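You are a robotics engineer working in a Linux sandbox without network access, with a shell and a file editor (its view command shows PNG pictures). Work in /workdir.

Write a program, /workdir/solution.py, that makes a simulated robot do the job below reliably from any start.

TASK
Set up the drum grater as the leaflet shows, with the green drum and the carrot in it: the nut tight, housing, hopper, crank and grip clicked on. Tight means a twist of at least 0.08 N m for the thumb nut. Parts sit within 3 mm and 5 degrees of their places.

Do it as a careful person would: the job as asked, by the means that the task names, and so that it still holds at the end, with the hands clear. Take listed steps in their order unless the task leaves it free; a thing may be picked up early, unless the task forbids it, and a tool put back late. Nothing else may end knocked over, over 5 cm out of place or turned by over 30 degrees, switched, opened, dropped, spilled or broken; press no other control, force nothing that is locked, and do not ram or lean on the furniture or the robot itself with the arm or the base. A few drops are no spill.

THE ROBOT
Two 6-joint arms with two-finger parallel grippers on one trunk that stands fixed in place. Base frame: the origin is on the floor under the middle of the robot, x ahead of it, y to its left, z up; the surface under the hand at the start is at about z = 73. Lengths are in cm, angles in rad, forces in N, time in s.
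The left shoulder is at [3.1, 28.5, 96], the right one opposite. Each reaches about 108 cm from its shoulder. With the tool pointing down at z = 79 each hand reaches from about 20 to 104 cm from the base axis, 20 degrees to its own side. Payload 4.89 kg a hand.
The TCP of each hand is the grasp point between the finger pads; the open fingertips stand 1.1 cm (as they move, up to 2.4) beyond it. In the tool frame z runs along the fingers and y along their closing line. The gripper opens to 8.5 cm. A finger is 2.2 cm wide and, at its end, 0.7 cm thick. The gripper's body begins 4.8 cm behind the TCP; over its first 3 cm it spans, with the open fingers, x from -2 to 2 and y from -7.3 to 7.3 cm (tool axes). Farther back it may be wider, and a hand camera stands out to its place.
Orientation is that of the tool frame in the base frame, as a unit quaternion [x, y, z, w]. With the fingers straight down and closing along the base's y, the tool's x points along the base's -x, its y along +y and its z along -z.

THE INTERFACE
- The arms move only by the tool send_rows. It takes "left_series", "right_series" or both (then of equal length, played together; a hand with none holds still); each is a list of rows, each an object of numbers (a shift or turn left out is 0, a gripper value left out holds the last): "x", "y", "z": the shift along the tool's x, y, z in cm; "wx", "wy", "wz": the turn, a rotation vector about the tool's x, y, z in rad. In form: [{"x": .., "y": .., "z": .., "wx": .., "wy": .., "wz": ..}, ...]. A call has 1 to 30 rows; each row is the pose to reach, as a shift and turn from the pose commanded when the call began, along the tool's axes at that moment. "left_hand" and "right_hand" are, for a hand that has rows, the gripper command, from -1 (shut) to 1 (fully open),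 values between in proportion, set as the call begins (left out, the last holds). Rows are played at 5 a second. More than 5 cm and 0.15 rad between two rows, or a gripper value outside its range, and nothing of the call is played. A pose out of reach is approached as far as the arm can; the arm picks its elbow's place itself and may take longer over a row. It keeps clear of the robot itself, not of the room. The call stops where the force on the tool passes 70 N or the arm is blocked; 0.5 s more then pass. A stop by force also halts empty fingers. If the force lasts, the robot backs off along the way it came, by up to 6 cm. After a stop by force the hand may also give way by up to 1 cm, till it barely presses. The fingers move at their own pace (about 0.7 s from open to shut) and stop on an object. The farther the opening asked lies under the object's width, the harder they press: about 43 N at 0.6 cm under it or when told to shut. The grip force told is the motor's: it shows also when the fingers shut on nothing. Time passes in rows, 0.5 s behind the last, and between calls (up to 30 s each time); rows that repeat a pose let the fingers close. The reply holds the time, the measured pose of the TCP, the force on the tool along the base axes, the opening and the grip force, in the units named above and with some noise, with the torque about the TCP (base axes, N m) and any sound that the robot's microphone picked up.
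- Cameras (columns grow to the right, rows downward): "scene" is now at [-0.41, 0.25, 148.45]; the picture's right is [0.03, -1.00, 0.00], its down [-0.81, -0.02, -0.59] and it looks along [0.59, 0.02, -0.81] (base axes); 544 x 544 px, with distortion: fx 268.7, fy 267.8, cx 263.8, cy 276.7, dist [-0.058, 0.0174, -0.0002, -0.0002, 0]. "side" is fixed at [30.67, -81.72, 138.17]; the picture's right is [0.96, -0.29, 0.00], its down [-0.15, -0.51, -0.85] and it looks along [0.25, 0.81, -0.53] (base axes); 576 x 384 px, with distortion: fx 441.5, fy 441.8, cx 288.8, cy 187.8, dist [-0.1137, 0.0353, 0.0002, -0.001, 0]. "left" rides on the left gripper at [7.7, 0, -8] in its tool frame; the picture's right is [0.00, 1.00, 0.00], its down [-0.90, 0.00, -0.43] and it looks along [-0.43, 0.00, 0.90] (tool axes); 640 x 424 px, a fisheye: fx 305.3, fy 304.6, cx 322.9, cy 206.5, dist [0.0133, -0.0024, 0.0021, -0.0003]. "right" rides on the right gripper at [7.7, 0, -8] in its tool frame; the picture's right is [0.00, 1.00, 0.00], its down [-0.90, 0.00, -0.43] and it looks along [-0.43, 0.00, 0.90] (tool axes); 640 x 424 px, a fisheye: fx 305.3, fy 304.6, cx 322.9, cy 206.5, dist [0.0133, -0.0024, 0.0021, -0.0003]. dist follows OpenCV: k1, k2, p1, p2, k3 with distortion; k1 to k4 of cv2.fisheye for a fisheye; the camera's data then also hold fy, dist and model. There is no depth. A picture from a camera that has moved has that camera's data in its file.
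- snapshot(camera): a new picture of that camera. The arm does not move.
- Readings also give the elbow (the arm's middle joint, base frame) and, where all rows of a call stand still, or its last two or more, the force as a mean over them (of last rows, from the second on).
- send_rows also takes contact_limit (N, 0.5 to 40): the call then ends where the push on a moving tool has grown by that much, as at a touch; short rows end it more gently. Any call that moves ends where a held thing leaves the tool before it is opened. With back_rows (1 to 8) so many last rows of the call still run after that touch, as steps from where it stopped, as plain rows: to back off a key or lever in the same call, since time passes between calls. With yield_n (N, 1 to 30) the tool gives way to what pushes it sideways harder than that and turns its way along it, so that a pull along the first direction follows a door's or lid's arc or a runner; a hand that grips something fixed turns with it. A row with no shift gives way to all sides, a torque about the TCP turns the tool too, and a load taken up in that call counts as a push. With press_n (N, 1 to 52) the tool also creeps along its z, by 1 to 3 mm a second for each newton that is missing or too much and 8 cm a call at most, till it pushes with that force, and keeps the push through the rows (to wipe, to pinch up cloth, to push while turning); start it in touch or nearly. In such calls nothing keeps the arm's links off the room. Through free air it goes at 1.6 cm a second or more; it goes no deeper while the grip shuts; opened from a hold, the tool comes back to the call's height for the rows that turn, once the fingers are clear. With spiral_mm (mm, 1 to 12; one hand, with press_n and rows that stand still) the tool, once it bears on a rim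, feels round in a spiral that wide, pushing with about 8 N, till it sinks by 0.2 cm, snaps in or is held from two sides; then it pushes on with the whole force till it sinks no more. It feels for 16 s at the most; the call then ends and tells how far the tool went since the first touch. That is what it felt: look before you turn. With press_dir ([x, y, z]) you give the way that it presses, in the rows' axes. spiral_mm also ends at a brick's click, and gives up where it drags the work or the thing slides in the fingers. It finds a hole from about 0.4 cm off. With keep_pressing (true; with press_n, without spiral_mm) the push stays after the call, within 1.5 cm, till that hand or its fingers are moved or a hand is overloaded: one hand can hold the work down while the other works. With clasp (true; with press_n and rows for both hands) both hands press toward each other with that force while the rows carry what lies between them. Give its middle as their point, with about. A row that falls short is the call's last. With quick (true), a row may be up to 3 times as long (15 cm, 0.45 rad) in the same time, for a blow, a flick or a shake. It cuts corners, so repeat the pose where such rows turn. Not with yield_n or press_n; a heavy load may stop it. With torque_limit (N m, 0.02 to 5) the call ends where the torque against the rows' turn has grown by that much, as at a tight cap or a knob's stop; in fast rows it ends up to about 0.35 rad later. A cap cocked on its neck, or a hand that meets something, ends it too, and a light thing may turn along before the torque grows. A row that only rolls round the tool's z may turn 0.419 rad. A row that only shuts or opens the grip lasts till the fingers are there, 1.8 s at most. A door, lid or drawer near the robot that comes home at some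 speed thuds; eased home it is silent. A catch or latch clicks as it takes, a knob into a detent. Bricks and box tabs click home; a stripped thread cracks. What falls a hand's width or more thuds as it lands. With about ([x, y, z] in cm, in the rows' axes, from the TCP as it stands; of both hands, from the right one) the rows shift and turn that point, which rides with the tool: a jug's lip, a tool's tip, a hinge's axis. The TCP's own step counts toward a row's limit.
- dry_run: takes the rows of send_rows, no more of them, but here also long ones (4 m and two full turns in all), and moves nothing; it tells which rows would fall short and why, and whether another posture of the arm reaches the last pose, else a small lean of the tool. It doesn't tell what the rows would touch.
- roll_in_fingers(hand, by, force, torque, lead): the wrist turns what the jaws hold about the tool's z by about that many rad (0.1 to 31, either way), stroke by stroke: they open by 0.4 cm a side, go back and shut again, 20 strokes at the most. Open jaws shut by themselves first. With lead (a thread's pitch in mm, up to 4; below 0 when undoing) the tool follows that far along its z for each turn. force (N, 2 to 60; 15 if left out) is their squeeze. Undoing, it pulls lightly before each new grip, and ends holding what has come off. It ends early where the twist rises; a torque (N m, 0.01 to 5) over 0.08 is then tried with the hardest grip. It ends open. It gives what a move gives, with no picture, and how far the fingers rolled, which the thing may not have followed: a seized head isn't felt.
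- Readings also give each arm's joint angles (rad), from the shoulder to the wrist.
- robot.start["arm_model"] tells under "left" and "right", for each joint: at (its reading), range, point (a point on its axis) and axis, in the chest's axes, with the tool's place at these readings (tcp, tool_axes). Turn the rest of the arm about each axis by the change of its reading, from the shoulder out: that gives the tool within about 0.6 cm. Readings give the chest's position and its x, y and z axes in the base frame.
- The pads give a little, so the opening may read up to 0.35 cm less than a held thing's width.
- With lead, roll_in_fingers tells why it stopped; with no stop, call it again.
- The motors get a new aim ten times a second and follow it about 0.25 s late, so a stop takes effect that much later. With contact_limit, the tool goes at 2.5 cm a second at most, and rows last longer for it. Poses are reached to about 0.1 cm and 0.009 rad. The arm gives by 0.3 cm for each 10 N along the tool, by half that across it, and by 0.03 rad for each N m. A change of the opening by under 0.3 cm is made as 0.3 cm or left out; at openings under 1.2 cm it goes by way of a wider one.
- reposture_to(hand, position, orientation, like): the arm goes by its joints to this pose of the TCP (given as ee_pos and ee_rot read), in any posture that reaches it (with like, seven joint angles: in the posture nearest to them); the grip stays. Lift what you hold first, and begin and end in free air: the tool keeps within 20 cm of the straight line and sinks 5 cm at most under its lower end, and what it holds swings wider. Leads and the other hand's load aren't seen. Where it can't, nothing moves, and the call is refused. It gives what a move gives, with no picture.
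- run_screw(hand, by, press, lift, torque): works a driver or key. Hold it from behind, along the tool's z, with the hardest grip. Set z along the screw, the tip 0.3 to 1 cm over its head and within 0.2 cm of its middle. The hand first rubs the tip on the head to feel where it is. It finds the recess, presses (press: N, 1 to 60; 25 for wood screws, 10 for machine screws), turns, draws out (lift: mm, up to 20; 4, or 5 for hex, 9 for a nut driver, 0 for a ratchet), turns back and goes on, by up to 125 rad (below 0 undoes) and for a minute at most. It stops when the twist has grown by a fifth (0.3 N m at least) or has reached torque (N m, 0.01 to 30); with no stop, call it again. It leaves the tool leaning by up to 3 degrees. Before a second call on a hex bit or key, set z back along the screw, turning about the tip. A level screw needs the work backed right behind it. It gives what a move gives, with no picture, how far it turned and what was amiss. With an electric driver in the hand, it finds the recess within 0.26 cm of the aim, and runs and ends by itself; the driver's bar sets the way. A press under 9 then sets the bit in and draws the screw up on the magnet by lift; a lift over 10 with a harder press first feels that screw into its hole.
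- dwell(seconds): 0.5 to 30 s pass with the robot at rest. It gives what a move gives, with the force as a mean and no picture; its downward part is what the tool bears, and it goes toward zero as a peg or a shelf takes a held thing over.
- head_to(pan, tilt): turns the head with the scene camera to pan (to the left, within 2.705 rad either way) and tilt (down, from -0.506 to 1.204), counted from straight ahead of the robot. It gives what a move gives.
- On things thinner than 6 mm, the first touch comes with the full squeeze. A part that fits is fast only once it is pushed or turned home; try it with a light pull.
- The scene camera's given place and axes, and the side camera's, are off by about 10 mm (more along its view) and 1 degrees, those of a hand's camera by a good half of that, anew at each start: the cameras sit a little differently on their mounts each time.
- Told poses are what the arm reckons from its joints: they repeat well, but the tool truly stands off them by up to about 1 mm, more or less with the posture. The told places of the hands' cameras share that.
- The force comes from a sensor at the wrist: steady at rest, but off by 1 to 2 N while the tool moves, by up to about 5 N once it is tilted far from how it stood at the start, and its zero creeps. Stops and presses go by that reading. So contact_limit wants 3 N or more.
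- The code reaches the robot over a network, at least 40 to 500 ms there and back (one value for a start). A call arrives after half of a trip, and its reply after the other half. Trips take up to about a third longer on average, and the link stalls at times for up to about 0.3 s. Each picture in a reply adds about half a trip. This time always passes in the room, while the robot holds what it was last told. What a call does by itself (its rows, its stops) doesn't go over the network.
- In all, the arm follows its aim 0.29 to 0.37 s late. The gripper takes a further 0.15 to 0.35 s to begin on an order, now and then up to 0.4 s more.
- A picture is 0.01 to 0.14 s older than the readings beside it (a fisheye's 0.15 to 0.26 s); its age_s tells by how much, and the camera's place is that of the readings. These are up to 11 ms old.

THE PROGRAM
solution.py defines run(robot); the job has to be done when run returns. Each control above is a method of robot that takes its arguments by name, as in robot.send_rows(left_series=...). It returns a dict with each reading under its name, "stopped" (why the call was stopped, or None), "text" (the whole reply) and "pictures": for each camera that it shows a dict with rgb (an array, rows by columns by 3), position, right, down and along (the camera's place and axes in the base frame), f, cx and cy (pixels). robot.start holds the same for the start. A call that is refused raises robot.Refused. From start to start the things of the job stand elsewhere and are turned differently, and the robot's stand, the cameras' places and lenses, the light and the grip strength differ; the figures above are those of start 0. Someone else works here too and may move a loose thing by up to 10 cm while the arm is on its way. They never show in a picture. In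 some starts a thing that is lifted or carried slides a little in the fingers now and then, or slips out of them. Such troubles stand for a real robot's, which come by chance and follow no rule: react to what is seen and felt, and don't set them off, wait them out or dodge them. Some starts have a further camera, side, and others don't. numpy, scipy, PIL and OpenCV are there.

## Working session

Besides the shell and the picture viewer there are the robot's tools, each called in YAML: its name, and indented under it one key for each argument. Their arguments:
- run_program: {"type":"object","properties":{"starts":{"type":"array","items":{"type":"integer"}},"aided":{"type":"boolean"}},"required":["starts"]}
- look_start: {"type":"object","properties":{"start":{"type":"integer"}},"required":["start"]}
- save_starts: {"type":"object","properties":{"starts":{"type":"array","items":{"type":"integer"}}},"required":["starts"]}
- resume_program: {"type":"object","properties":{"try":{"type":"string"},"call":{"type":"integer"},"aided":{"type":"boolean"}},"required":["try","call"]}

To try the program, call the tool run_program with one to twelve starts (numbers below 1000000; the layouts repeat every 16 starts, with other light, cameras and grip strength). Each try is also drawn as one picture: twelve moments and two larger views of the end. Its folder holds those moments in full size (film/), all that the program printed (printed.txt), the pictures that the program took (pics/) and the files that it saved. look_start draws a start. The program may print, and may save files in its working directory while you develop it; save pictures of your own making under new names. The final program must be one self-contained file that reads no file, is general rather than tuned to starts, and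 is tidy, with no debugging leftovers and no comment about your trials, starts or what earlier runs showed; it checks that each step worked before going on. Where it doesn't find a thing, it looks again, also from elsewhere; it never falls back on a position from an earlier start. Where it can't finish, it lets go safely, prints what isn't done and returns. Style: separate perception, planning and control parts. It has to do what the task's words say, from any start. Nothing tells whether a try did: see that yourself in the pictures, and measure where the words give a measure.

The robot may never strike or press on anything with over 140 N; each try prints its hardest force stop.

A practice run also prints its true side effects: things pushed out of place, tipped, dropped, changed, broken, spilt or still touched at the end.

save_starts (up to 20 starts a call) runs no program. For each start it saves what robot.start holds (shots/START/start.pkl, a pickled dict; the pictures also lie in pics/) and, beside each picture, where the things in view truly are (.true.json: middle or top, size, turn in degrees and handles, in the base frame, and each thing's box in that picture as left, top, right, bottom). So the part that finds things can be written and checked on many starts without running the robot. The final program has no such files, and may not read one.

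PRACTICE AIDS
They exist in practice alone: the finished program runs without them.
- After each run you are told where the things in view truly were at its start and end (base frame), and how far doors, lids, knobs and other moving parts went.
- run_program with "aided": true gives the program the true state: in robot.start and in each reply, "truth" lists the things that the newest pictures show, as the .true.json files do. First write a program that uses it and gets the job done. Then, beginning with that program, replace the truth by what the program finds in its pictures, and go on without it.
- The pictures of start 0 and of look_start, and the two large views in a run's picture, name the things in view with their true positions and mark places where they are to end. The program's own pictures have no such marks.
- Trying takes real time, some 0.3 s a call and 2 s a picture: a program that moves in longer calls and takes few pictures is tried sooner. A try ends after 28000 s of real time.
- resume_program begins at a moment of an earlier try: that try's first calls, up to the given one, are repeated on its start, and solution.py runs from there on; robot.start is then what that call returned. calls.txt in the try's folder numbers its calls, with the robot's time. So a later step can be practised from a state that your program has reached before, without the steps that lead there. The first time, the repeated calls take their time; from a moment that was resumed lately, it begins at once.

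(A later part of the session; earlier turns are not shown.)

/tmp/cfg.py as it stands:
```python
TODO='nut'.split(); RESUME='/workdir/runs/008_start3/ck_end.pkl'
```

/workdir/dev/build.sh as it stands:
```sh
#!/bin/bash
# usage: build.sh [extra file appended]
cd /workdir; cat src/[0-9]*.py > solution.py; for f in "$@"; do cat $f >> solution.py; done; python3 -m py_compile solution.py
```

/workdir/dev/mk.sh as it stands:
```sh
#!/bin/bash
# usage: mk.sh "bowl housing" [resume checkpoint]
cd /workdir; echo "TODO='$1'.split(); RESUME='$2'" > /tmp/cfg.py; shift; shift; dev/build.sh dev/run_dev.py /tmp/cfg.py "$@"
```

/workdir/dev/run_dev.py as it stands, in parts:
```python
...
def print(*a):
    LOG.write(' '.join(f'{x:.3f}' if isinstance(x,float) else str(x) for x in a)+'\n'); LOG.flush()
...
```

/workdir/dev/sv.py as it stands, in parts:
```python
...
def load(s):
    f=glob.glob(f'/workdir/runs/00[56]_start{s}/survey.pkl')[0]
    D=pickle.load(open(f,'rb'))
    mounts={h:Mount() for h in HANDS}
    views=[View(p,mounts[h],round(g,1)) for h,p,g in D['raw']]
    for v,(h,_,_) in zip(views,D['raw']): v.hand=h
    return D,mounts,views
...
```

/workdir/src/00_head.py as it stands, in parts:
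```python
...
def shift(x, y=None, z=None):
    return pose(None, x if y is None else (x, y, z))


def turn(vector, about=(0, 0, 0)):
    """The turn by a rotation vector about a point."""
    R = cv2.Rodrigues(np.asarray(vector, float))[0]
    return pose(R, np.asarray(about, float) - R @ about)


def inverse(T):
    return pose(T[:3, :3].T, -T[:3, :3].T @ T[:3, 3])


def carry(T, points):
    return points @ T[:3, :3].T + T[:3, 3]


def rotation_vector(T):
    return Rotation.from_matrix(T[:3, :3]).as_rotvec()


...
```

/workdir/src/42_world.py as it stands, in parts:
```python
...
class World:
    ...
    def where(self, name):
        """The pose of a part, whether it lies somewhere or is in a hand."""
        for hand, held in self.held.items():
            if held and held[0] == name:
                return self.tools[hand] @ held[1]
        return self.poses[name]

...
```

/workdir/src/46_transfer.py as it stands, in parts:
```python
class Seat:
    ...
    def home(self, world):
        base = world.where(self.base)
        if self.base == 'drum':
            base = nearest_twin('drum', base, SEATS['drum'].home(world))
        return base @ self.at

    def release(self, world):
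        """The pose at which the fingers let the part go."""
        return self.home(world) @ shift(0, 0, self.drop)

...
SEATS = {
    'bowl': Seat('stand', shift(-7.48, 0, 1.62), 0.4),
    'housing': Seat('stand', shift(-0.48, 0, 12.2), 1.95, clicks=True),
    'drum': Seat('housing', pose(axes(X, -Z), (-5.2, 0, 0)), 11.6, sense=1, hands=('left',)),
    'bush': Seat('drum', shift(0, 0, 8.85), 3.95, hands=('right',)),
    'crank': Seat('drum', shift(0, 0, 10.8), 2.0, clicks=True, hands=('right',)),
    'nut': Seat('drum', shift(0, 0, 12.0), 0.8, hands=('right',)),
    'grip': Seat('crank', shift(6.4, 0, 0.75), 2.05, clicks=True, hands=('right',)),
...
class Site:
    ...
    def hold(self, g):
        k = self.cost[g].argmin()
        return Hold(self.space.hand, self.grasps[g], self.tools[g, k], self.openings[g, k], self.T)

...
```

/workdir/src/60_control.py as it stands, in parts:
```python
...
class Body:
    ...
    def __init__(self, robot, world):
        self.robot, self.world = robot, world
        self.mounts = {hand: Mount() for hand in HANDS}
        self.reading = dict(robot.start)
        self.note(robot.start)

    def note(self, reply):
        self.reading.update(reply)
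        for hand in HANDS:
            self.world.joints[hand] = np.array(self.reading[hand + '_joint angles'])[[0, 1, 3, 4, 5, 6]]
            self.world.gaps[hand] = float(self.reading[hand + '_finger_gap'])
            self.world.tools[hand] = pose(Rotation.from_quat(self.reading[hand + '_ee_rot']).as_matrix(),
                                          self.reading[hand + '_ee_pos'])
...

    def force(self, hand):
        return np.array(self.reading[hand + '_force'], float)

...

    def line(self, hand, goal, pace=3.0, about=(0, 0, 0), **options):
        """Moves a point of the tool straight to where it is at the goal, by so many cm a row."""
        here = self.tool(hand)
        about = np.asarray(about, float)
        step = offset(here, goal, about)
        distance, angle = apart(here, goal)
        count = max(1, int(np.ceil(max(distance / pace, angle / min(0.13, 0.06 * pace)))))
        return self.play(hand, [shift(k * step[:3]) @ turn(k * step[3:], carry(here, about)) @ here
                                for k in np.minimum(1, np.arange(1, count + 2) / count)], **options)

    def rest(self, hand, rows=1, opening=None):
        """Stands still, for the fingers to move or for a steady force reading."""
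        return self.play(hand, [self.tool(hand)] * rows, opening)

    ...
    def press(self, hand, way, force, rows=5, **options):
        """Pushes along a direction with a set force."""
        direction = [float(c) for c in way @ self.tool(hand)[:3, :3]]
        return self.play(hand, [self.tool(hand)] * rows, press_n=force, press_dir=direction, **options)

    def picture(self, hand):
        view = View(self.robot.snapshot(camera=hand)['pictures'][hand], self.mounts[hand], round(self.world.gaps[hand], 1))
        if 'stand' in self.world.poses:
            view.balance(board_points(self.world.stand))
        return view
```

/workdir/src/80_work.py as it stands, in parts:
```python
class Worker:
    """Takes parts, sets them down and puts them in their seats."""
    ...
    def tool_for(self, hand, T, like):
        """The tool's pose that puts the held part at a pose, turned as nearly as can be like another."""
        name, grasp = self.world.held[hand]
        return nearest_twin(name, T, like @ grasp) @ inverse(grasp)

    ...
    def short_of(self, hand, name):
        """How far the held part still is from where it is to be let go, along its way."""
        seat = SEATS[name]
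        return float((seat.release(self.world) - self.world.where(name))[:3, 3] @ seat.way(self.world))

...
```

View /tmp/a.png

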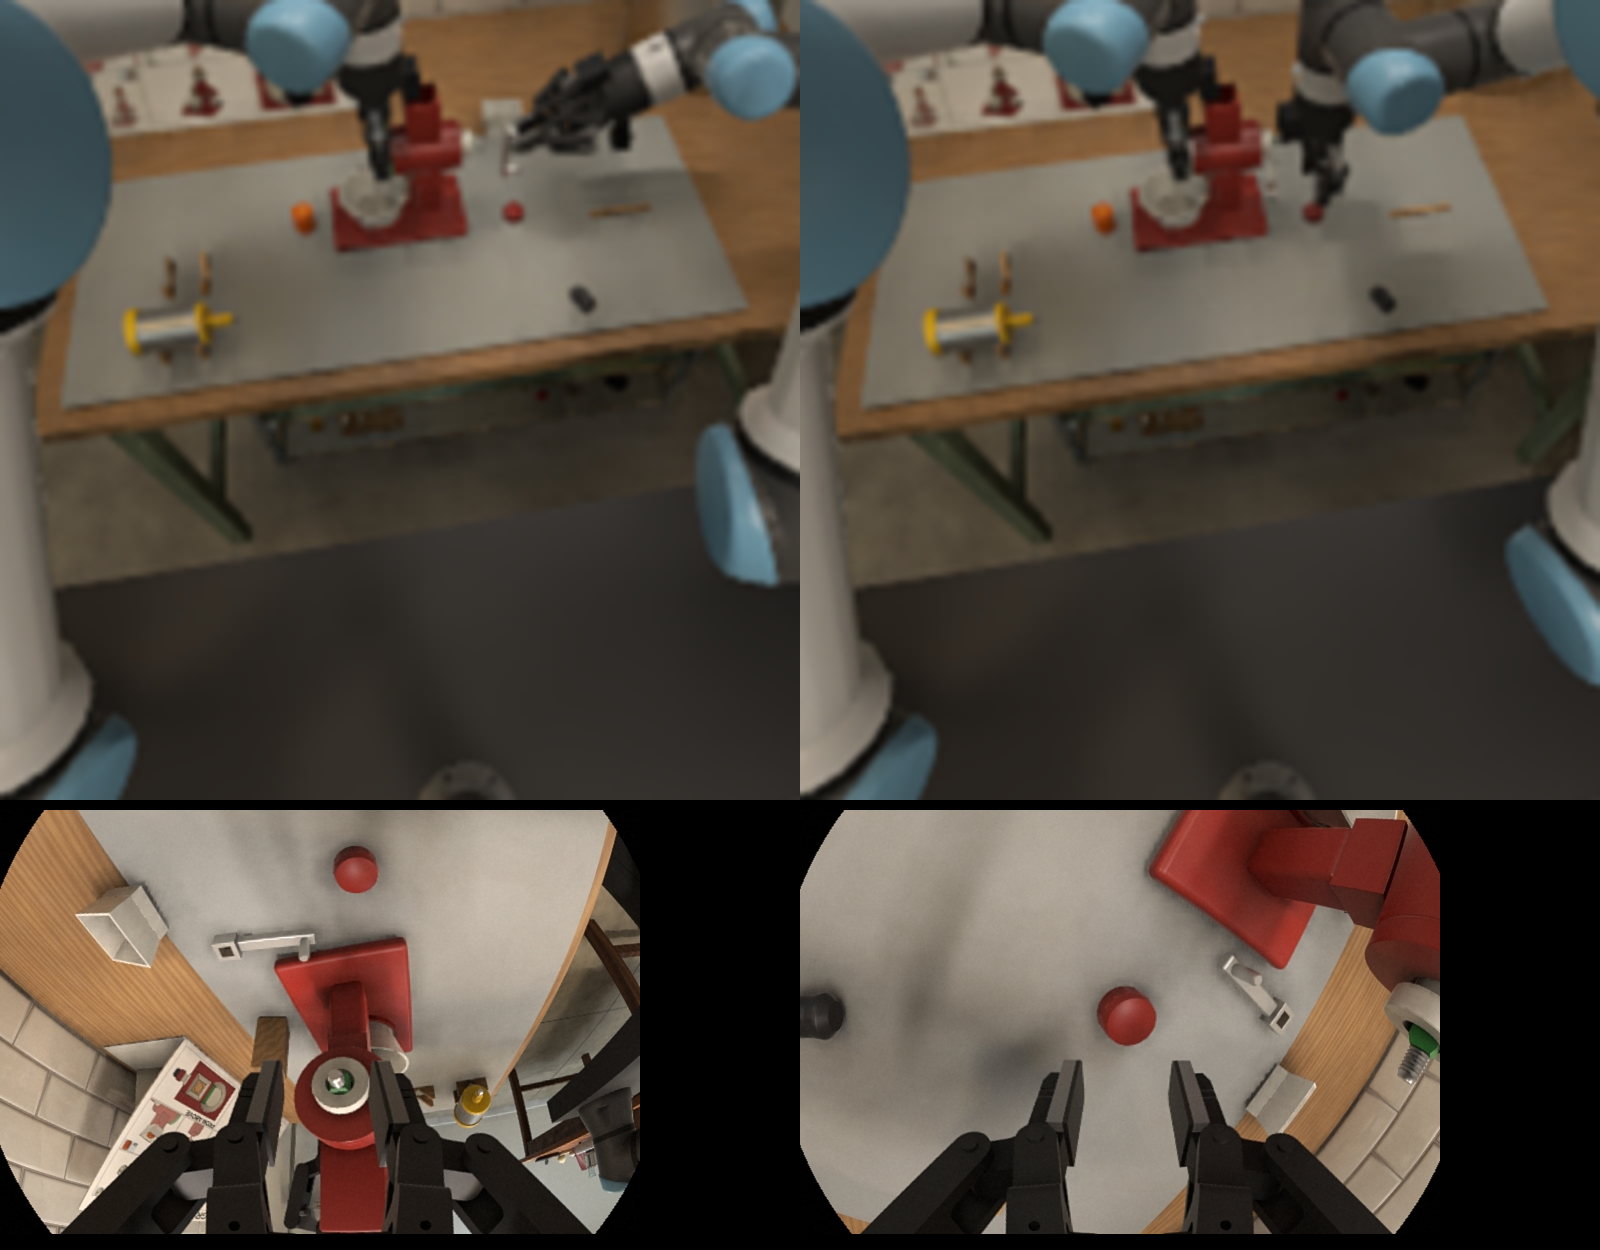

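```bash
cd /workdir; cat src/10_solid.py src/20_view.py
```

```text
# ---------------------------------------------------------------- shapes

class Solid:
    """A turned or four-sided body, given by its outline around its own z axis.

    The outline lists (radius, z) or (half x, half y, z), anticlockwise: outward along the
    bottom, up the outside, and inward along the top."""

    def __init__(self, outline, colour, at=None, sides=32):
        rows = np.array(outline, float)
        if rows.shape[1] == 2:
            a = np.arange(sides) * 2 * np.pi / sides
            ring = np.column_stack([np.cos(a), np.sin(a)]) * (1 + (np.pi / sides) ** 2 / 3)
            rows = rows[:, [0, 0, 1]]
        else:
            ring = np.array([[1, -1], [1, 1], [-1, 1], [-1, -1]], float)
        corners = np.zeros((len(rows), len(ring), 3))
        corners[..., :2] = rows[:, None, :2] * ring
        corners[..., 2] = rows[:, None, 2]
        self.corners = corners if at is None else carry(at, corners)
        self.closed = np.array_equal(rows[0], rows[-1])
        self.colour = colour
        ahead = np.roll(self.corners, -1, axis=1)
        self.quads = np.stack([self.corners[:-1], ahead[:-1], ahead[1:], self.corners[1:]], axis=2)
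        normals = np.cross(self.quads[:, :, 2] - self.quads[:, :, 0], self.quads[:, :, 3] - self.quads[:, :, 1])
        self.normals = normals / np.linalg.norm(normals, axis=2, keepdims=True)

    def edges(self):
        """Both ends of every edge and the normals of the two faces that meet in it."""
        quads, normals = self.quads, self.normals
        first = 0 if self.closed else 1
        below = np.roll(normals, 1, axis=0)
        around = np.stack([quads[:, :, 0], quads[:, :, 1], normals, below], axis=2)[first:]
        upward = np.stack([quads[:, :, 0], quads[:, :, 3], normals, np.roll(normals, 1, axis=1)], axis=2)
        upward = upward[np.linalg.norm(upward[:, :, 2] - upward[:, :, 3], axis=2) > 1e-6]
        return np.concatenate([around.reshape(-1, 4, 3), upward])


def skin_points(quads, spacing):
    """Points all over some four-cornered faces, about a spacing apart."""
    points = []
    for a, b, c, d in quads:
        u, v = (np.linspace(0, 1, 2 + int(max(np.linalg.norm(p), np.linalg.norm(q)) / spacing))[:, None]
                for p, q in ((b - a, c - d), (d - a, c - b)))
        points.append(((a + u * (b - a)) * (1 - v[:, None]) + (d + u * (c - d)) * v[:, None]).reshape(-1, 3))
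    points = np.concatenate(points)
    return points[np.unique(np.round(points / spacing), axis=0, return_index=True)[1]]


class Shape:
    """Solids joined into one part, with points along its edges and over its surface."""

    def __init__(self, solids, spacing=0.3, folds=1):
        self.folds = folds
        quads = np.concatenate([s.quads.reshape(-1, 4, 3) for s in solids])
        normals = np.concatenate([s.normals.reshape(-1, 3) for s in solids])
        colours = np.concatenate([np.full(s.normals[..., 0].size, s.colour) for s in solids])
        self.quads, self.quad_normals = quads, normals
        self.corners = np.unique(quads.reshape(-1, 3).round(3), axis=0)
        self.centre = (self.corners.min(0) + self.corners.max(0)) / 2
        self.radius = float(np.linalg.norm(self.corners - self.centre, axis=1).max())
        self._sample_edges(np.concatenate([s.edges() for s in solids]), spacing)
        self._sample_faces(quads, normals, colours)
        self.skin = skin_points(quads, max(0.35, spacing))
        self._sketches = {}

    def _sample_edges(self, edges, spacing):
        lengths = np.linalg.norm(edges[:, 1] - edges[:, 0], axis=1)
        counts = np.maximum(1, np.round(lengths / spacing)).astype(int)
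        index = np.repeat(np.arange(len(edges)), counts)
        share = (np.concatenate([np.arange(n) for n in counts]) + 0.5) / counts[index]
        edges = edges[index]
        self.edge_points = edges[:, 0] + share[:, None] * (edges[:, 1] - edges[:, 0])
        self.edge_ways = (edges[:, 1] - edges[:, 0]) / np.maximum(lengths[index, None], 1e-9)
        self.edge_faces = edges[:, 2:]
        self.edge_lengths = lengths[index] / counts[index] / spacing
        self.edge_sharp = np.sum(edges[:, 2] * edges[:, 3], axis=1) < np.cos(40 * DEG)

    def _sample_faces(self, quads, normals, colours, count=400):
        area = np.linalg.norm(np.cross(quads[:, 2] - quads[:, 0], quads[:, 3] - quads[:, 1]), axis=1)
        random = np.random.default_rng(0)
        index = random.choice(len(quads), count, p=area / area.sum())
        u, v = random.uniform(0.1, 0.9, (2, count, 1))
        q = quads[index]
        self.face_points = (q[:, 0] * (1 - u) + q[:, 1] * u) * (1 - v) + (q[:, 3] * (1 - u) + q[:, 2] * u) * v
        self.face_normals, self.face_colours = normals[index], colours[index]

    def hides(self, eye, points, margin=0.12):
        """Which points lie behind this shape as seen from the eye, all in the shape's frame."""
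        quads = (self.quads - eye).astype(np.float32)
        depth = np.sum(quads[:, 0] * self.quad_normals, axis=1)
        quads, normals, depth = quads[depth < 0], self.quad_normals[depth < 0], depth[depth < 0]
        rays = points - eye
        far = np.linalg.norm(rays, axis=1)
        rays = (rays / far[:, None]).astype(np.float32)
        walls = np.cross(quads, np.roll(quads, -1, axis=1))
        walls /= np.maximum(np.linalg.norm(walls, axis=2, keepdims=True), 1e-9)
        inside = (rays @ walls.transpose(1, 2, 0)).max(axis=0) < 1e-6
        ray, quad = np.nonzero(inside)
        slope = np.sum(rays[ray] * normals[quad], axis=1)
        before = (slope * far[ray] - depth[quad] < -0.01) & (slope * (far[ray] - margin) < depth[quad])
        hidden = np.zeros(len(points), bool)
        hidden[ray[before]] = True
        return hidden

    def seen_edges(self, eye):
        """The edge points that show from the eye, and how much each of them counts."""
        facing = np.einsum('ijk,ik->ij', self.edge_faces, eye - self.edge_points) > 0
        outline = facing[:, 0] != facing[:, 1]
        index = np.nonzero(outline | (self.edge_sharp & facing[:, 0]))[0]
        index = index[~self.hides(eye, self.edge_points[index])]
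        return index, np.where(outline[index], 1.0, 0.5) * self.edge_lengths[index]

    def seen_faces(self, eye):
        rays = eye - self.face_points
        facing = np.sum(self.face_normals * rays, axis=1) > 0.25 * np.linalg.norm(rays, axis=1)
        index = np.nonzero(facing)[0]
        return index[~self.hides(eye, self.face_points[index])]

    def sketch(self, direction):
        """A fixed number of edge points and of coloured face points that show from one of DIRECTIONS."""
        if direction not in self._sketches:
            eye = self.centre + DIRECTIONS[direction] * max(22, 3 * self.radius)
            edges, weights = self.seen_edges(eye)
            edges = edges[np.searchsorted(np.cumsum(weights), (np.arange(56) + 0.5) / 56 * weights.sum())]
            faces = self.seen_faces(eye)
            coloured = faces[self.face_colours[faces] != ANY]
            self._sketches[direction] = edges, np.resize(coloured if len(coloured) else faces, 20)
        return self._sketches[direction]


def sphere(count):
    """Directions spread evenly over all sides."""
    z = 1 - (2 * np.arange(count) + 1) / count
    a = np.arange(count) * np.pi * (3 - np.sqrt(5))
    return np.column_stack([np.sqrt(1 - z * z) * np.cos(a), np.sqrt(1 - z * z) * np.sin(a), z])


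DIRECTIONS = sphere(300)


# ---------------------------------------------------------------- perception

MOUNT = pose(axes([-0.4295, 0, 0.9031], Y), [7.695, 0, -7.93])   # a hand's camera in its tool frame


class Mount:
    """Where a camera truly sits, relative to the place that is told for it."""

    def __init__(self):
        self.error = np.eye(4)


class View:
    """One picture, with the geometry of its camera."""

    def __init__(self, picture, mount, gap=None):
        self.rgb = np.asarray(picture['rgb'], np.uint8)
        self.told = pose(axes(picture['along'], np.asarray(picture['right'], float)), picture['position'])
        self.mount = mount
        self.focal = np.array([picture['f'], picture.get('fy', picture['f'])], float)
        self.middle = np.array([picture['cx'], picture['cy']], float)
        self.dist = np.concatenate([np.ravel(picture.get('dist', [])), np.zeros(5)])
        self.fisheye = picture.get('model') == 'fisheye'
        self.smooth = cv2.GaussianBlur(self.rgb.astype(np.float32), (0, 0), 0.7)
        self.usable = np.zeros(self.rgb.shape[:2], np.uint8)
        self.usable[3:-3, 3:-3] = 1
        self.white = np.ones(3, np.float32) * np.percentile(self.smooth.mean(axis=2), 75)
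        self._edge_maps, self._colour_maps = {}, None
        if gap is not None:
            self._mask_gripper(gap)

    def _mask_gripper(self, gap):
        rows, columns = np.indices(self.usable.shape)
        covered = (np.hypot(columns - self.middle[0], rows - self.middle[1]) > 1.06 * self.focal[0]).astype(np.uint8)
        lattice = np.array(list(itertools.product((-1, 0, 1), repeat=3)), float)
        to_camera = inverse(MOUNT @ self.mount.error)
        for T, size in gripper_boxes(gap)[:9]:
            outline = cv2.convexHull(np.round(self.pixels(carry(to_camera @ T, lattice * size))).astype(np.int32))
            cv2.fillConvexPoly(covered, outline, 1)
        self.usable[cv2.dilate(covered, np.ones((5, 5), np.uint8)) > 0] = 0

    @property
    def camera(self):
        return self.told @ self.mount.error

    @property
    def tool(self):
        return self.told @ inverse(MOUNT)

    def pixels(self, local):
        """Where points given in the camera's frame show; those behind it fall far outside."""
        k = self.dist
        depth = np.maximum(local[..., 2:], 1e-3)
        flat = local[..., :2] / depth
        r2 = np.minimum(np.sum(flat * flat, axis=-1, keepdims=True), 1e6 if self.fisheye else 3.0)
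        if self.fisheye:
            r = np.sqrt(r2) + 1e-9
            a = np.arctan(r)
            a2 = a * a
            flat = flat * (a / r * (1 + a2 * (k[0] + a2 * (k[1] + a2 * (k[2] + a2 * k[3])))))
        else:
            flat = flat * (1 + r2 * (k[0] + r2 * (k[1] + r2 * k[4])))
        return flat * self.focal + self.middle

    def project(self, points):
        return self.pixels(carry(inverse(self.camera), points))

    def shows(self, pixels):
        height, width = self.usable.shape
        columns = np.clip(np.round(pixels[..., 0]), 0, width - 1).astype(int)
        rows = np.clip(np.round(pixels[..., 1]), 0, height - 1).astype(int)
        return self.usable[rows, columns] > 0

    def steps(self, pixels, normals, reach):
        """How strongly the colour changes along each normal, in half-pixel steps."""
        offsets = np.arange(-reach - 0.5, reach + 0.75, 0.5)
        along = normals[:, ::-1] * [1, -1]
        lines = pixels[:, None] + offsets[None, :, None] * normals[:, None]
        profile = 0
        for side in (-1.2, 0, 1.2):
            where = (lines + side * along[:, None]).astype(np.float32)
            profile = profile + cv2.remap(self.smooth, where, None, cv2.INTER_LINEAR, borderMode=cv2.BORDER_REPLICATE)
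        return offsets[1:-1], np.linalg.norm(profile[:, 2:] - profile[:, :-2], axis=2) / 3

    def balance(self, points):
        """Takes the colour of the grey board, seen at these points, for white."""
        pixels = self.project(points)
        pixels = np.round(pixels[self.shows(pixels)]).astype(int)
        colours = self.smooth[pixels[:, 1], pixels[:, 0]]
        colours = colours[(np.ptp(colours, axis=1) < 0.35 * colours.max(axis=1)) & (colours.max(axis=1) > 50)]
        if len(colours) >= 12:
            self.white, self._colour_maps = np.median(colours, axis=0), None

    def colour_maps(self):
        """For each colour of the parts, how well each pixel has it (0 to 1)."""
        if self._colour_maps is None:
            hue, saturation, value = cv2.split(cv2.cvtColor((self.smooth / self.white).astype(np.float32), cv2.COLOR_RGB2HSV))
            hue = (hue + 60) % 360 - 60

            def band(x, *corners):
                return np.interp(x, corners, (0, 1, 1, 0)).astype(np.float32)

            lit = band(value, 0.08, 0.16, 9, 10)
            self._colour_maps = np.stack([
                band(hue, -25, -15, 9, 15) * band(saturation, 0.25, 0.42, 2, 3) * lit,
                band(hue, 75, 95, 165, 185) * band(saturation, 0.15, 0.3, 2, 3) * lit,
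                band(hue, 33, 40, 60, 70) * band(saturation, 0.5, 0.65, 2, 3) * lit,
                band(hue, 8, 14, 36, 44) * band(saturation, 0.55, 0.7, 2, 3) * lit,
                band(value, -2, -1, 0.42, 0.62) * band(saturation * value, -2, -1, 0.09, 0.16),
                band(hue, 12, 20, 42, 52) * band(saturation, 0.2, 0.32, 0.7, 0.82) * lit,
                band(saturation, -2, -1, 0.22, 0.34) * band(value, 0.25, 0.42, 9, 10),
                np.ones_like(hue)])
        return self._colour_maps

    def edge_maps(self, spread):
        """For eight directions, how clearly an edge of that direction runs within some pixels."""
        if spread not in self._edge_maps:
            image = cv2.GaussianBlur(self.smooth, (0, 0), 0.6)
            gx, gy = (cv2.Sobel(image, cv2.CV_32F, *order, scale=1 / 8) for order in ((1, 0), (0, 1)))
            xx, xy, yy = (cv2.GaussianBlur(np.sum(a * b, axis=2), (0, 0), 0.7) for a, b in ((gx, gx), (gx, gy), (gy, gy)))
            energy = xx + yy
            window = np.ones((2 * spread + 1,) * 2, np.uint8)
            maps = []
            for a in np.arange(8) * np.pi / 8:
                aligned = np.maximum(0, -((xx - yy) * np.cos(2 * a) + 2 * xy * np.sin(2 * a)) / (energy + 1e-6))
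                found = cv2.dilate((aligned ** 2 * energy / (energy + 6.0 ** 2) * self.usable).astype(np.float32), window)
                found = cv2.blur(found, (spread | 1,) * 2)
                clutter = cv2.blur(found, (8 * spread + 9,) * 2)
                maps.append(np.where(self.usable > 0, np.clip(found - 0.6 * clutter, 0, 1), 0.2))
            self._edge_maps[spread] = (np.stack(maps) * 255).astype(np.uint8)
        return self._edge_maps[spread]


class Trace:
    """The edges of a shape at a pose in one view, and the picture's edges near them."""

    def __init__(self, shape, T, view, reach, blockers=()):
        camera = view.camera
        self.index, self.weights = shape.seen_edges(carry(inverse(T), camera[:3, 3]))
        self.points = carry(T, shape.edge_points[self.index])
        keep = view.shows(view.project(self.points))
        for other, where in blockers:
            back = inverse(where)
            keep[keep] = ~other.hides(carry(back, camera[:3, 3]), carry(back, self.points[keep]))
        self.share = self.weights[keep].sum() / max(self.weights.sum(), 1e-9)
        self.index, self.weights, self.points = self.index[keep], self.weights[keep], self.points[keep]
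        self.local = carry(inverse(camera), self.points)
        self.pixels = view.pixels(self.local)
        motion = np.stack([view.pixels(self.local + 1e-3 * d) - self.pixels for d in (X, Y, Z)], axis=2) / 1e-3
        ways = shape.edge_ways[self.index] @ (camera[:3, :3].T @ T[:3, :3]).T
        tangents = np.einsum('ijk,ik->ij', motion, ways)
        size = np.linalg.norm(tangents, axis=1) + 1e-9
        self.normals = tangents[:, ::-1] * [1, -1] / size[:, None]
        self.weights = self.weights * np.minimum(1, size / np.linalg.norm(motion[:, 0], axis=1))
        self.slopes = np.einsum('ij,ijk->ik', self.normals, motion)
        self.gaps = self.strength = np.zeros((len(self.index), 1))
        if len(self.index):
            offsets, steps = view.steps(self.pixels, self.normals, reach)
            before, here, after = steps[:, :-2], steps[:, 1:-1], steps[:, 2:]
            peak = (here >= before) & (here > after)
            self.gaps = offsets[1:-1] + 0.25 * (after - before) / np.maximum(2 * here - before - after, 1e-6) * peak
            self.strength = peak * here ** 2 / (here ** 2 + 8.0 ** 2)

    def match(self, blur):
        """For each point the distance to its likeliest edge in pixels, and how well that fits."""
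        fit = self.strength * np.exp(-0.5 * (self.gaps / blur) ** 2)
        best = fit.argmax(axis=1)
        rows = np.arange(len(fit))
        return self.gaps[rows, best], fit[rows, best]
```

```bash
cd /workdir; cat src/24_fit.py src/40_kin.py
```

```text
def stiffness(shifts, turns, R=np.eye(3)):
    """The weight of a pose that is known within these spreads along and about the axes of R."""
    W = np.zeros((6, 6))
    W[:3, :3] = R @ np.diag(np.ones(3) / np.square(shifts)) @ R.T
    W[3:, 3:] = R @ np.diag(np.ones(3) / np.square(turns)) @ R.T
    return W


LOOSE = stiffness(3.0, 1.0)
COARSE, FINE = (5, 4, 3, 2.5, 2, 1.5, 1.2, 1, 1), (2.5, 2, 1.5, 1.2, 1, 1)


def offset(T, goal, point):
    """The shift of a point of the part, and the turn, that take pose T to the goal."""
    return np.concatenate([carry(goal, point) - carry(T, point), rotation_vector(goal @ inverse(T))])


def refine(shape, T, views, blurs=COARSE, prior=LOOSE, blockers=(), expected=None, calibrate=False, pivot=None):
    """Moves a pose until the shape's edges lie on the edges in the views.

    The prior draws it to the expected pose. With calibrate, the cameras' mounts are fitted too."""
    expected = T if expected is None else expected
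    pivot = shape.centre if pivot is None else pivot
    mounts = list({id(v.mount): v.mount for v in views}.values()) if calibrate else []
    size = 6 + 6 * len(mounts)
    for blur in blurs:
        centre = carry(T, pivot)
        H, g = np.zeros((size, size)), np.zeros(size)
        H[:6, :6], g[:6] = prior + stiffness(1.0, 0.3), prior @ offset(T, expected, pivot)
        for i, mount in enumerate(mounts):
            at = slice(6 + 6 * i, 12 + 6 * i)
            H[at, at] = stiffness((0.35, 0.35, 1.0), 0.008)
            g[at] = H[at, at] @ offset(mount.error, np.eye(4), np.zeros(3))
        for view in views:
            trace = Trace(shape, T, view, int(2.5 * blur + 1), blockers)
            gaps, fit = trace.match(blur)
            slopes = trace.slopes @ view.camera[:3, :3].T
            J = np.zeros((len(gaps), size))
            J[:, :6] = np.hstack([slopes, np.cross(trace.points - centre, slopes)])
            if calibrate:
                first = 6 + 6 * mounts.index(view.mount)
                J[:, first:first + 6] = -np.hstack([trace.slopes, np.cross(trace.local, trace.slopes)])
            weights = trace.weights * fit / (2.5 * blur) ** 2
            H += J.T @ (J * weights[:, None])
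            g += J.T @ (weights * gaps)
        step = np.linalg.solve(H, g)
        T = shift(step[:3]) @ turn(step[3:6], centre) @ T
        for i, mount in enumerate(mounts):
            mount.error = mount.error @ shift(step[6 + 6 * i:9 + 6 * i]) @ turn(step[9 + 6 * i:12 + 6 * i])
    return T


def quality(shape, T, views, blockers=()):
    """How well the views bear a pose out, from 0 to about 0.8; a true one gets 0.45 or more."""
    total, count = 0.0, 0.0
    for view in views:
        trace = Trace(shape, T, view, 3, blockers)
        if trace.share < 0.12:
            continue
        edges = np.average(trace.match(1.0)[1], weights=trace.weights + 1e-9)
        eye = view.camera[:3, 3]
        faces = shape.seen_faces(carry(inverse(T), eye))
        points = carry(T, shape.face_points[faces])
        keep = view.shows(view.project(points))
        for blocker, where in blockers:
            keep[keep] = ~blocker.hides(carry(inverse(where), eye), carry(inverse(where), points[keep]))
        columns, rows = np.round(view.project(points[keep])).astype(int).T
        colours = shape.face_colours[faces[keep]]
        agree = view.colour_maps()[colours, rows, columns][colours != ANY]
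        colour = (agree.sum() + 2) / (len(agree) + 2)
        total += trace.share * edges * min(1.0, colour / 0.8)
        count += trace.share
    return total / max(count, min(0.3 * len(views), 0.8), 1e-9)


def best_views(views, point, count):
    """The nearest views that show a point."""
    seen = [v for v in views if v.shows(v.project(point + 1.5 * np.array([X, -X, Y, -Y, 0 * X]))).sum() >= 3]
    return sorted(seen, key=lambda v: np.linalg.norm(v.camera[:3, 3] - point))[:count]


def search(shape, views, rotations, middles, offsets, step):
    """Scores for the shape in each rotation, with its middle at that one of middles plus each offset."""
    scores = np.zeros((len(rotations), len(offsets)), np.float32)
    middle = middles.mean(axis=0)
    for view in views:
        eye = view.camera[:3, 3]
        towards = np.einsum('kji,kj->ki', rotations, eye - middles)
        sketches = [shape.sketch(d) for d in (towards @ DIRECTIONS.T).argmax(axis=1)]
        edges, faces = (np.array(column) for column in zip(*sketches))

        def seen_at(points):
            return view.project((points - shape.centre) @ rotations.transpose(0, 2, 1) + middles[:, None])

        height, width = view.usable.shape
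        moves = np.round(view.project(middle + offsets) - view.project(middle)).astype(np.int32)

        def gather(maps, layers, pixels):
            pixels = np.round(np.clip(pixels, 0, [width - 1, height - 1])).astype(np.int32)
            starts = (layers.astype(np.int32) * height + pixels[..., 1]) * width + pixels[..., 0]
            total = np.zeros(scores.shape, np.float32)
            for column in starts.T:
                total += maps.take(column[:, None] + (moves[:, 1] * width + moves[:, 0]), mode='clip')
            return total / starts.shape[1]

        pixels = seen_at(shape.edge_points[edges])
        ways = seen_at(shape.edge_points[edges] + 0.01 * shape.edge_ways[edges]) - pixels
        bins = np.round(np.arctan2(ways[..., 1], ways[..., 0]) / (np.pi / 8)).astype(int) % 8
        spread = 0.5 * step * view.focal[0] / np.linalg.norm(eye - middle)
        maps = view.edge_maps(min((1, 2, 4, 7), key=lambda s: abs(s - spread)))
        colour = gather(view.colour_maps(), shape.face_colours[faces], seen_at(shape.face_points[faces]))
        scores += gather(maps, bins, pixels) / 255 * np.minimum(1, 0.1 + colour)
    return scores / len(views)


def grid_step(shape):
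    return float(np.clip(0.13 * shape.radius, 0.35, 1.5))


def attitudes(name, anyhow=False):
    """The rotations in which a part may lie: at rest with any heading, or propped up anyhow."""
    shape = SHAPES[name]
    fine = min(1.3 * grid_step(shape) / shape.radius, 20 * DEG)
    ups = RESTS[name]
    if anyhow:
        ups = sphere(int(4 * np.pi / (1.3 * fine) ** 2))
        if shape.folds == ROUND:
            ups = [np.array([np.sin(a), 0, np.cos(a)]) for a in np.linspace(0, np.pi, int(np.pi / fine) + 1)]
        elif shape.folds > 1:
            ups = ups[np.abs(np.arctan2(ups[:, 1], ups[:, 0])) <= np.pi / shape.folds]
    rotations = []
    for up in ups:
        sweep = 2 * np.pi / (shape.folds if abs(up[2]) > 0.999 else 1)
        level = turn(swing(up, Z) if up[2] > -0.999 else X * np.pi)[:3, :3]
        rotations += [turn(Z * a)[:3, :3] @ level for a in np.arange(0, sweep, fine * (1.3 if anyhow else 1))]
    return np.array(rotations)


def alike(name, A, B, distance, angle):
    """Whether two poses put a part in the same place, apart from turns that leave it looking the same."""
    shape = SHAPES[name]
    if np.linalg.norm(carry(A, shape.centre) - carry(B, shape.centre)) > distance:
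        return False
    return apart(A, nearest_twin(name, B, A))[1] < angle


def nearest_twin(name, T, like):
    """Of the poses that look like T, the one that is turned least from another pose."""
    folds = SHAPES[name].folds
    R = T[:3, :3].T @ like[:3, :3]
    angle = np.arctan2(R[1, 0] - R[0, 1], R[0, 0] + R[1, 1])
    return T @ turn(Z * (angle if folds == ROUND else np.round(angle * folds / (2 * np.pi)) * 2 * np.pi / folds))


def candidates(name, views, spots, tile, levels, anyhow=False, count=6):
    """The likeliest poses of a part on square tiles around the spots; levels gives the ground at a spot."""
    shape, rotations = SHAPES[name], attitudes(name, anyhow)
    step = grid_step(shape)
    line = np.arange(-tile / 2, tile / 2, step) + step / 2
    offsets = np.array([(x, y, 0) for x in line for y in line])
    rise = -((shape.corners - shape.centre) @ rotations[:, 2].T).min(axis=0)
    colour = shape.face_colours.min()
    found = []
    for spot in spots:
        heights = levels(spot)
        near = best_views(views, np.array([*spot, heights[0] + np.median(rise)]), 3)
        if not near or not worth_searching(near[0], colour, np.array([*spot, heights[0] + 1]), tile + shape.radius):
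            continue
        for height in heights + ([heights[0] + RESTING_ON[name]] if name in RESTING_ON else []):
            middles = np.column_stack([np.tile(spot, (len(rise), 1)), height + rise])
            scores = search(shape, near, rotations, middles, offsets, step)
            for k in np.argsort(-scores.max(axis=1))[:4]:
                middle = middles[k] + offsets[scores[k].argmax()]
                found.append((scores[k].max(), height, pose(rotations[k], middle - rotations[k] @ shape.centre)))
    kept = []
    for _, height, T in sorted(found, key=lambda f: -f[0])[:30 * count]:
        if len(kept) < count and not any(h == height and alike(name, T, K, 1.0 + step, 28 * DEG) for h, K in kept):
            kept.append((height, T))
    return [T for _, T in kept]


def worth_searching(view, colour, point, size):
    """Whether anything of this colour shows around a point."""
    column, row = view.project(point)
    reach = 0.7 * size * view.focal[0] / np.linalg.norm(view.camera[:3, 3] - point)
    patch = view.colour_maps()[colour, max(0, int(row - reach)):max(0, int(row + reach)) + 1,
                               max(0, int(column - reach)):max(0, int(column + reach)) + 1]
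    return patch.sum() > 12


def settle(name, guesses, views, blockers=(), prior=LOOSE):
    """Refines each guess; gives (quality, pose), the best first."""
    shape, results = SHAPES[name], []
    for T in guesses:
        near = best_views(views, carry(T, shape.centre), 4)
        around = in_the_way(blockers, near, carry(T, shape.centre), shape.radius)
        T = refine(shape, T, near, COARSE, prior, around)
        results.append((quality(shape, T, near, around), T))
    return sorted(results, key=lambda r: -r[0])


def in_the_way(blockers, views, point, radius):
    """The blockers that come near a line of sight to a point."""
    def near(shape, T, eye):
        centre = carry(T, shape.centre)
        share = np.clip((centre - eye) @ (point - eye) / np.sum((point - eye) ** 2), 0, 1)
        return np.linalg.norm(eye + share * (point - eye) - centre) < shape.radius + radius

    return [(shape, T) for shape, T in blockers if any(near(shape, T, v.camera[:3, 3]) for v in views)]


def board_points(stand):
    grid = np.array(list(itertools.product(np.linspace(-0.95, 0.95, 30), np.linspace(-0.9, 0.9, 14), (0,))))
    return carry(stand, grid * [*BOARD_HALF, 0] + [*BOARD_MIDDLE, 0])


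# ---------------------------------------------------------------- planning

HANDS = ('left', 'right')


def other(hand):
    return HANDS[hand == 'left']


class Arm:
    """The kinematics of one six-joint arm. The left arm is the right one's mirror image."""

    def __init__(self, start, hand):
        model = start['arm_model'][hand]
        used = [0, 1, 3, 4, 5, 6]
        self.mirror = np.array([1.0, 1.0 if hand == 'right' else -1.0, 1.0])
        points = np.array(model['point'])[used] * self.mirror
        across = np.array([-np.sin(model['at'][0]), np.cos(model['at'][0]), 0])
        self.base = points[0] + np.array(start['chest position']) * self.mirror
        self.upper, self.fore = (np.linalg.norm(np.cross(points[i + 1] - points[i], across)) for i in (1, 2))
        self.aside = (points[4] - points[0]) @ across
        tcp, tool_z = np.array(model['tcp']) * self.mirror, np.array(model['tool_axes'][2]) * self.mirror
        self.hand = (tcp - points[4]) @ tool_z
        self.wrist = np.linalg.norm(tcp - self.hand * tool_z - points[4])
        self.low, self.high = np.array(model['range'])[used].T

    def forward(self, q):
        """For rows of joint angles, the tool's poses and the points where the links meet."""
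        q = np.atleast_2d(q)
        c, s = np.cos(q[:, 0]), np.sin(q[:, 0])
        ahead, across = np.column_stack([c, s, 0 * c]), np.column_stack([-s, c, 0 * c])

        def leaning(angle):
            return ahead * np.sin(angle)[:, None] + Z * np.cos(angle)[:, None]

        elbow = self.base + self.upper * leaning(q[:, 1])
        end = elbow + self.fore * leaning(q[:, 1] + q[:, 2])
        link = leaning(q[:, 1] + q[:, 2] - q[:, 3] + np.pi / 2)
        first = end + self.aside * across
        second = first + self.wrist * link
        z = across * np.cos(q[:, 4:5]) + np.cross(across, link) * np.sin(q[:, 4:5])
        x = -link * np.cos(q[:, 5:6]) - np.cross(z, link) * np.sin(q[:, 5:6])
        T = np.zeros((len(q), 4, 4))
        T[:, :3, 0], T[:, :3, 2], T[:, :3, 3] = x * self.mirror, z * self.mirror, (second + self.hand * z) * self.mirror
        T[:, :3, 1], T[:, 3, 3] = np.cross(T[:, :3, 2], T[:, :3, 0]), 1
        return T, np.stack([self.base + 0 * elbow, elbow, end, first, second], axis=1) * self.mirror

    def solve(self, T, wrist=1):
        """Joint angles for tool poses, with the wrist bent either way (1 or -1); NaN if out of reach."""
        T = np.reshape(T, (-1, 4, 4))
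        x, z = T[:, :3, 0] * self.mirror, T[:, :3, 2] * self.mirror
        second = T[:, :3, 3] * self.mirror - self.hand * z - self.base
        with np.errstate(invalid='ignore', divide='ignore'):
            pan = np.arctan2(second[:, 1], second[:, 0]) - np.arcsin(self.aside / np.hypot(second[:, 0], second[:, 1]))
            c, s = np.cos(pan), np.sin(pan)
            ahead, across = np.column_stack([c, s, 0 * c]), np.column_stack([-s, c, 0 * c])
            link = np.cross(z, across)
            link *= wrist / np.linalg.norm(link, axis=1, keepdims=True)
            first = second - self.wrist * link
            out, up = np.sum(first * ahead, axis=1), first[:, 2]
            elbow = np.arccos((out ** 2 + up ** 2 - self.upper ** 2 - self.fore ** 2) / (2 * self.upper * self.fore))
            lift = np.arctan2(out, up) - np.arctan2(self.fore * np.sin(elbow), self.upper + self.fore * np.cos(elbow))
            pitch = lift + elbow - np.arctan2(-link[:, 2], np.sum(link * ahead, axis=1))
            pitch = (pitch - self.low[3]) % (2 * np.pi) + self.low[3]
            bend = wrist * np.arccos(np.clip(np.sum(z * across, axis=1), -1, 1))
            roll = np.arctan2(-np.sum(x * np.cross(z, link), axis=1), -np.sum(x * link, axis=1))
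            q = np.column_stack([pan, lift, elbow, pitch, bend, roll])
            spare = np.array([0.05, 0.05, 0.2, 0.05, 0.05, 0.05])
            q[~np.all((q > self.low + spare) & (q < self.high - spare), axis=1)] = np.nan
        return q
```

```bash
cd /workdir; python3 - <<'E'
import re
p='src/60_control.py'; s=open(p).read()
s=s.replace('''        self.reading = dict(robot.start)
        self.note(robot.start)

    def note(self, reply):
        self.reading.update(reply)
''','''        self.reading = dict(robot.start)
        self.zeros = {hand: np.zeros((2, 3)) for hand in HANDS}
        self.sounds = ''
        self.note(robot.start)

    def note(self, reply):
        self.reading.update(reply)
        self.sounds += str(reply.get('heard') or '')
''')
a=s.index('    def force(self, hand):'); b=s.index('    def line(self')
s=s[:a]+'''    def wrench(self, hand):
        """The force on a tool and the torque about its TCP, counted from the last taring."""
        return np.array([self.reading[hand + '_force'], self.reading[hand + '_wrist_torque']], float) - self.zeros[hand]

    def tare(self, *hands):
        """Takes what the hands feel now for no load, and begins to listen anew."""
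        self.play_together({hand: [self.tool(hand)] * 3 for hand in hands})
        self.sounds = ''
        for hand in hands:
            self.zeros[hand] += self.wrench(hand)

    def push(self, hand, way):
        return float(-self.wrench(hand)[0] @ way)

    def twist(self, hand, axis, point):
        """The torque in N m that a hand puts on an axis through a point."""
        force, torque = self.wrench(hand)
        return float(-(torque + np.cross(self.tool(hand)[:3, 3] - point, force) / 100) @ axis)

    def play_together(self, series, **options):
        """Sends each hand's tool poses as rows; gives the reason if the robot stopped."""
        for first in range(0, max(map(len, series.values())), 30):
            for hand, poses in series.items():
                steps = inverse(self.tool(hand)) @ poses[first:first + 30]
                options[hand + '_series'] = [dict(zip(('x', 'y', 'z', 'wx', 'wy', 'wz'), map(float, [*T[:3, 3], *rotation_vector(T)])))
                                             for T in steps]
            reply = self.note(self.robot.send_rows(**options))
            if reply['stopped']:
                return reply['stopped']
        return None

    def play(self, hand, poses, opening=None, **options):
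        if opening is not None:
            options[hand + '_hand'] = float(np.clip(2 * opening / WIDEST - 1, -1, 1))
        return self.play_together({hand: poses}, **options)

    def bear(self, pushes):
        """Moves hands as far as their arms must give for them to push with a force; pushes has (way, force) by hand."""
        series = {}
        for hand, (way, force) in pushes.items():
            give = 0.015 * (1 + (way @ self.tool(hand)[:3, 2]) ** 2)
            step = way * np.clip((force - self.push(hand, way)) * give, -1.0, 0.25)
            series[hand] = [shift(step * share) @ self.tool(hand) for share in (0.5, 1, 1, 1)]
        return self.play_together(series)

'''+s[b:]
open(p,'w').write(s)
p='src/46_transfer.py'; s=open(p).read()
s=s.replace("shift(0, 0, 10.8), 2.0","shift(0, 0, 10.6), 2.2").replace("shift(0, 0, 12.0), 0.8","shift(0, 0, 11.8), 1.0")
open(p,'w').write(s)
E
cat > /tmp/x.py <<'E'
def insert(self, hand, name, hold):
    body, world, seat = self.body, self.world, SEATS[name]
    way, tool = seat.way(world), self.tool_for(hand, seat.release(world), hold.tool)
    body.line(hand, shift(-way * (seat.lead + 0.3)) @ tool, 1.0)
    backed = world.held['left'] and hand=='right'
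    body.tare(*(HANDS if backed else [hand]))
    if name=='nut': return screw(self,hand,hold)
    stopped = body.line(hand, shift(-way * max(seat.lead - 0.8, 0)) @ tool, 0.1, contact_limit=5)
    print(name, 'entry', bool(stopped), self.short_of(hand, name))
    if stopped and self.short_of(hand, name) > 0.3:
        body.press(hand, way, 8, 3, spiral_mm=4)
        print(name, 'spiral', self.short_of(hand, name))
    if not seat.drop:
        stopped = body.line(hand, shift(way * (self.short_of(hand, name) + 0.3)) @ body.tool(hand), 0.15, contact_limit=5)
        print(name, 'in', bool(stopped), self.short_of(hand, name))
        body.rest(hand, 3)
    def bear(f):
        p={hand:(way,f)}
        if backed: p['left']=(-way,f*(0.5 if name=='grip' else 1))
        body.bear(p)
        print('   bear',f,'push',round(body.push(hand,way),1),round(body.push('left',-way),1),'short',round(self.short_of(hand,name),3),'drum',carry(inverse(world.stand),world.where('drum')[:3,3]),body.sounds)
    if seat.clicks:
        for f in range(6,42,3):
            bear(f)
            if body.sounds: break
        bear(f)
        for f in (5,0,-3,-5,-5,0,0): bear(f)
    elif not seat.drop:
        bear(0)
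def screw(self,hand,hold):
    body,world,seat=self.body,self.world,SEATS['nut']
    way=seat.way(world); centre=seat.home(world)[:3,3]
    stopped = body.line(hand, shift(way*1.0)@body.tool(hand), 0.06, contact_limit=4)
    print('short',self.short_of(hand,'nut'),'roll',world.joints[hand][5])
    for k in range(16):
        T=body.tool(hand); span=2.4
        body.tare('left')
        opts=dict(press_n=5) if k<1 else dict(torque_limit=0.15)
        stopped=body.play(hand,[shift(way*a*0.15/6.28*(k>0))@turn(way*a,centre)@T for a in np.linspace(0,span,13)[1:]],**opts)
        body.rest(hand,3)
        print('  stroke',k,'short',self.short_of(hand,'nut'),'push',body.push(hand,way),'twist',body.twist(hand,way,centre),body.twist('left',-way,centre),'roll',world.joints[hand][5])
        if stopped:
            for j in range(8):
                if body.twist('left',-way,centre)>0.2: break
                body.play(hand,[turn(way*0.05,centre)@body.tool(hand)]*3)
                print('  more','twist',body.twist(hand,way,centre),body.twist('left',-way,centre),'roll',world.joints[hand][5])
            break
        body.rest(hand,1,hold.opening)
        T=body.tool(hand)
        body.play(hand,[turn(-way*a,centre)@T for a in np.linspace(0,span,9)[1:]])
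        if k%3==0: body.picture(hand)
        body.rest(hand,1,0)
Worker.insert=insert
E
dev/mk.sh "bush crank nut grip hopper carrot pusher" /workdir/runs/007_start3/ck_end.pkl /tmp/x.py; ls runs/007_start3; python3 -c "
import pickle;D=pickle.load(open('/workdir/runs/008_start3/ck_bush.pkl','rb'));print(D['n'])"
```

```text
calls.txt
ck_bowl.pkl
ck_drum.pkl
ck_end.pkl
ck_housing.pkl
film
film.png
log.txt
ov0.png
ov1.png
pics
printed.txt
raw.pkl
solution.py
117
```

resume_program:
  try: "007_start3"
  call: 117

```text
start 3: the program ran to its end; ended at 879 s after 319 calls; force stops 0; side effects: none; picture: runs/010_start3/film.png
truly, at the start (base frame, cm): catch bowl middle [43.8, 6.9, 76.2], turned 33.0 degrees; green grating drum middle [54.9, 24.6, 78.2], turned 113.0 degrees; white bush middle [52.1, -27.2, 75.0], turned -88.0 degrees; carrot piece middle [61.4, 10.2, 76.0], turned -144.0 degrees; wooden pusher middle [70.8, -1.7, 78.4], turned 75.0 degrees; grater housing middle [47.1, -8.0, 77.0], turned 5.0 degrees; grater crank middle [56.9, -33.1, 76.4], turned -90.0 degrees; thumb nut middle [58.6, -18.1, 75.1], turned 31.0 degrees; black crank grip middle [43.1, -23.7, 75.3], turned -158.0 degrees; grater hopper middle [76.3, -19.9, 75.6], turned 82.0 degrees; grater stand middle [61.4, -2.5, 78.6], turned -90.0 degrees; yellow grating drum middle [45.4, 24.6, 78.2], turned 167.0 degrees; grey parts board middle [56.9, -2.0, 74.9], turned -90.0 degrees; grater leaflet middle [94.8, 20.5, 86.3], turned -91.0 degrees; stock pot lid middle [90.4, -55.0, 94.4], turned -78.0 degrees
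truly, at the end (base frame, cm): catch bowl middle [61.4, 0.5, 77.8], turned 5.0 degrees; green grating drum middle [61.4, -7.3, 86.3], turned 26.0 degrees; white bush middle [61.4, -11.0, 86.3], turned -179.0 degrees; carrot piece middle [61.5, -6.7, 90.7], turned -146.0 degrees; wooden pusher middle [61.6, -6.5, 96.7], turned 0.0 degrees; grater housing middle [61.4, -6.7, 88.0], turned -90.0 degrees; grater crank middle [61.4, -13.1, 83.1], turned 86.0 degrees; thumb nut middle [61.4, -13.9, 86.3], turned -180.0 degrees; black crank grip middle [61.5, -14.3, 79.8], turned -7.0 degrees; grater hopper middle [61.4, -6.5, 95.3], turned 90.0 degrees; grater stand middle [61.4, -2.5, 78.6], turned -90.0 degrees; grey parts board middle [56.9, -2.0, 74.9], turned -90.0 degrees; yellow grating drum middle [45.4, 24.6, 78.2], turned 171.0 degrees
real 1301 cpu 57
```

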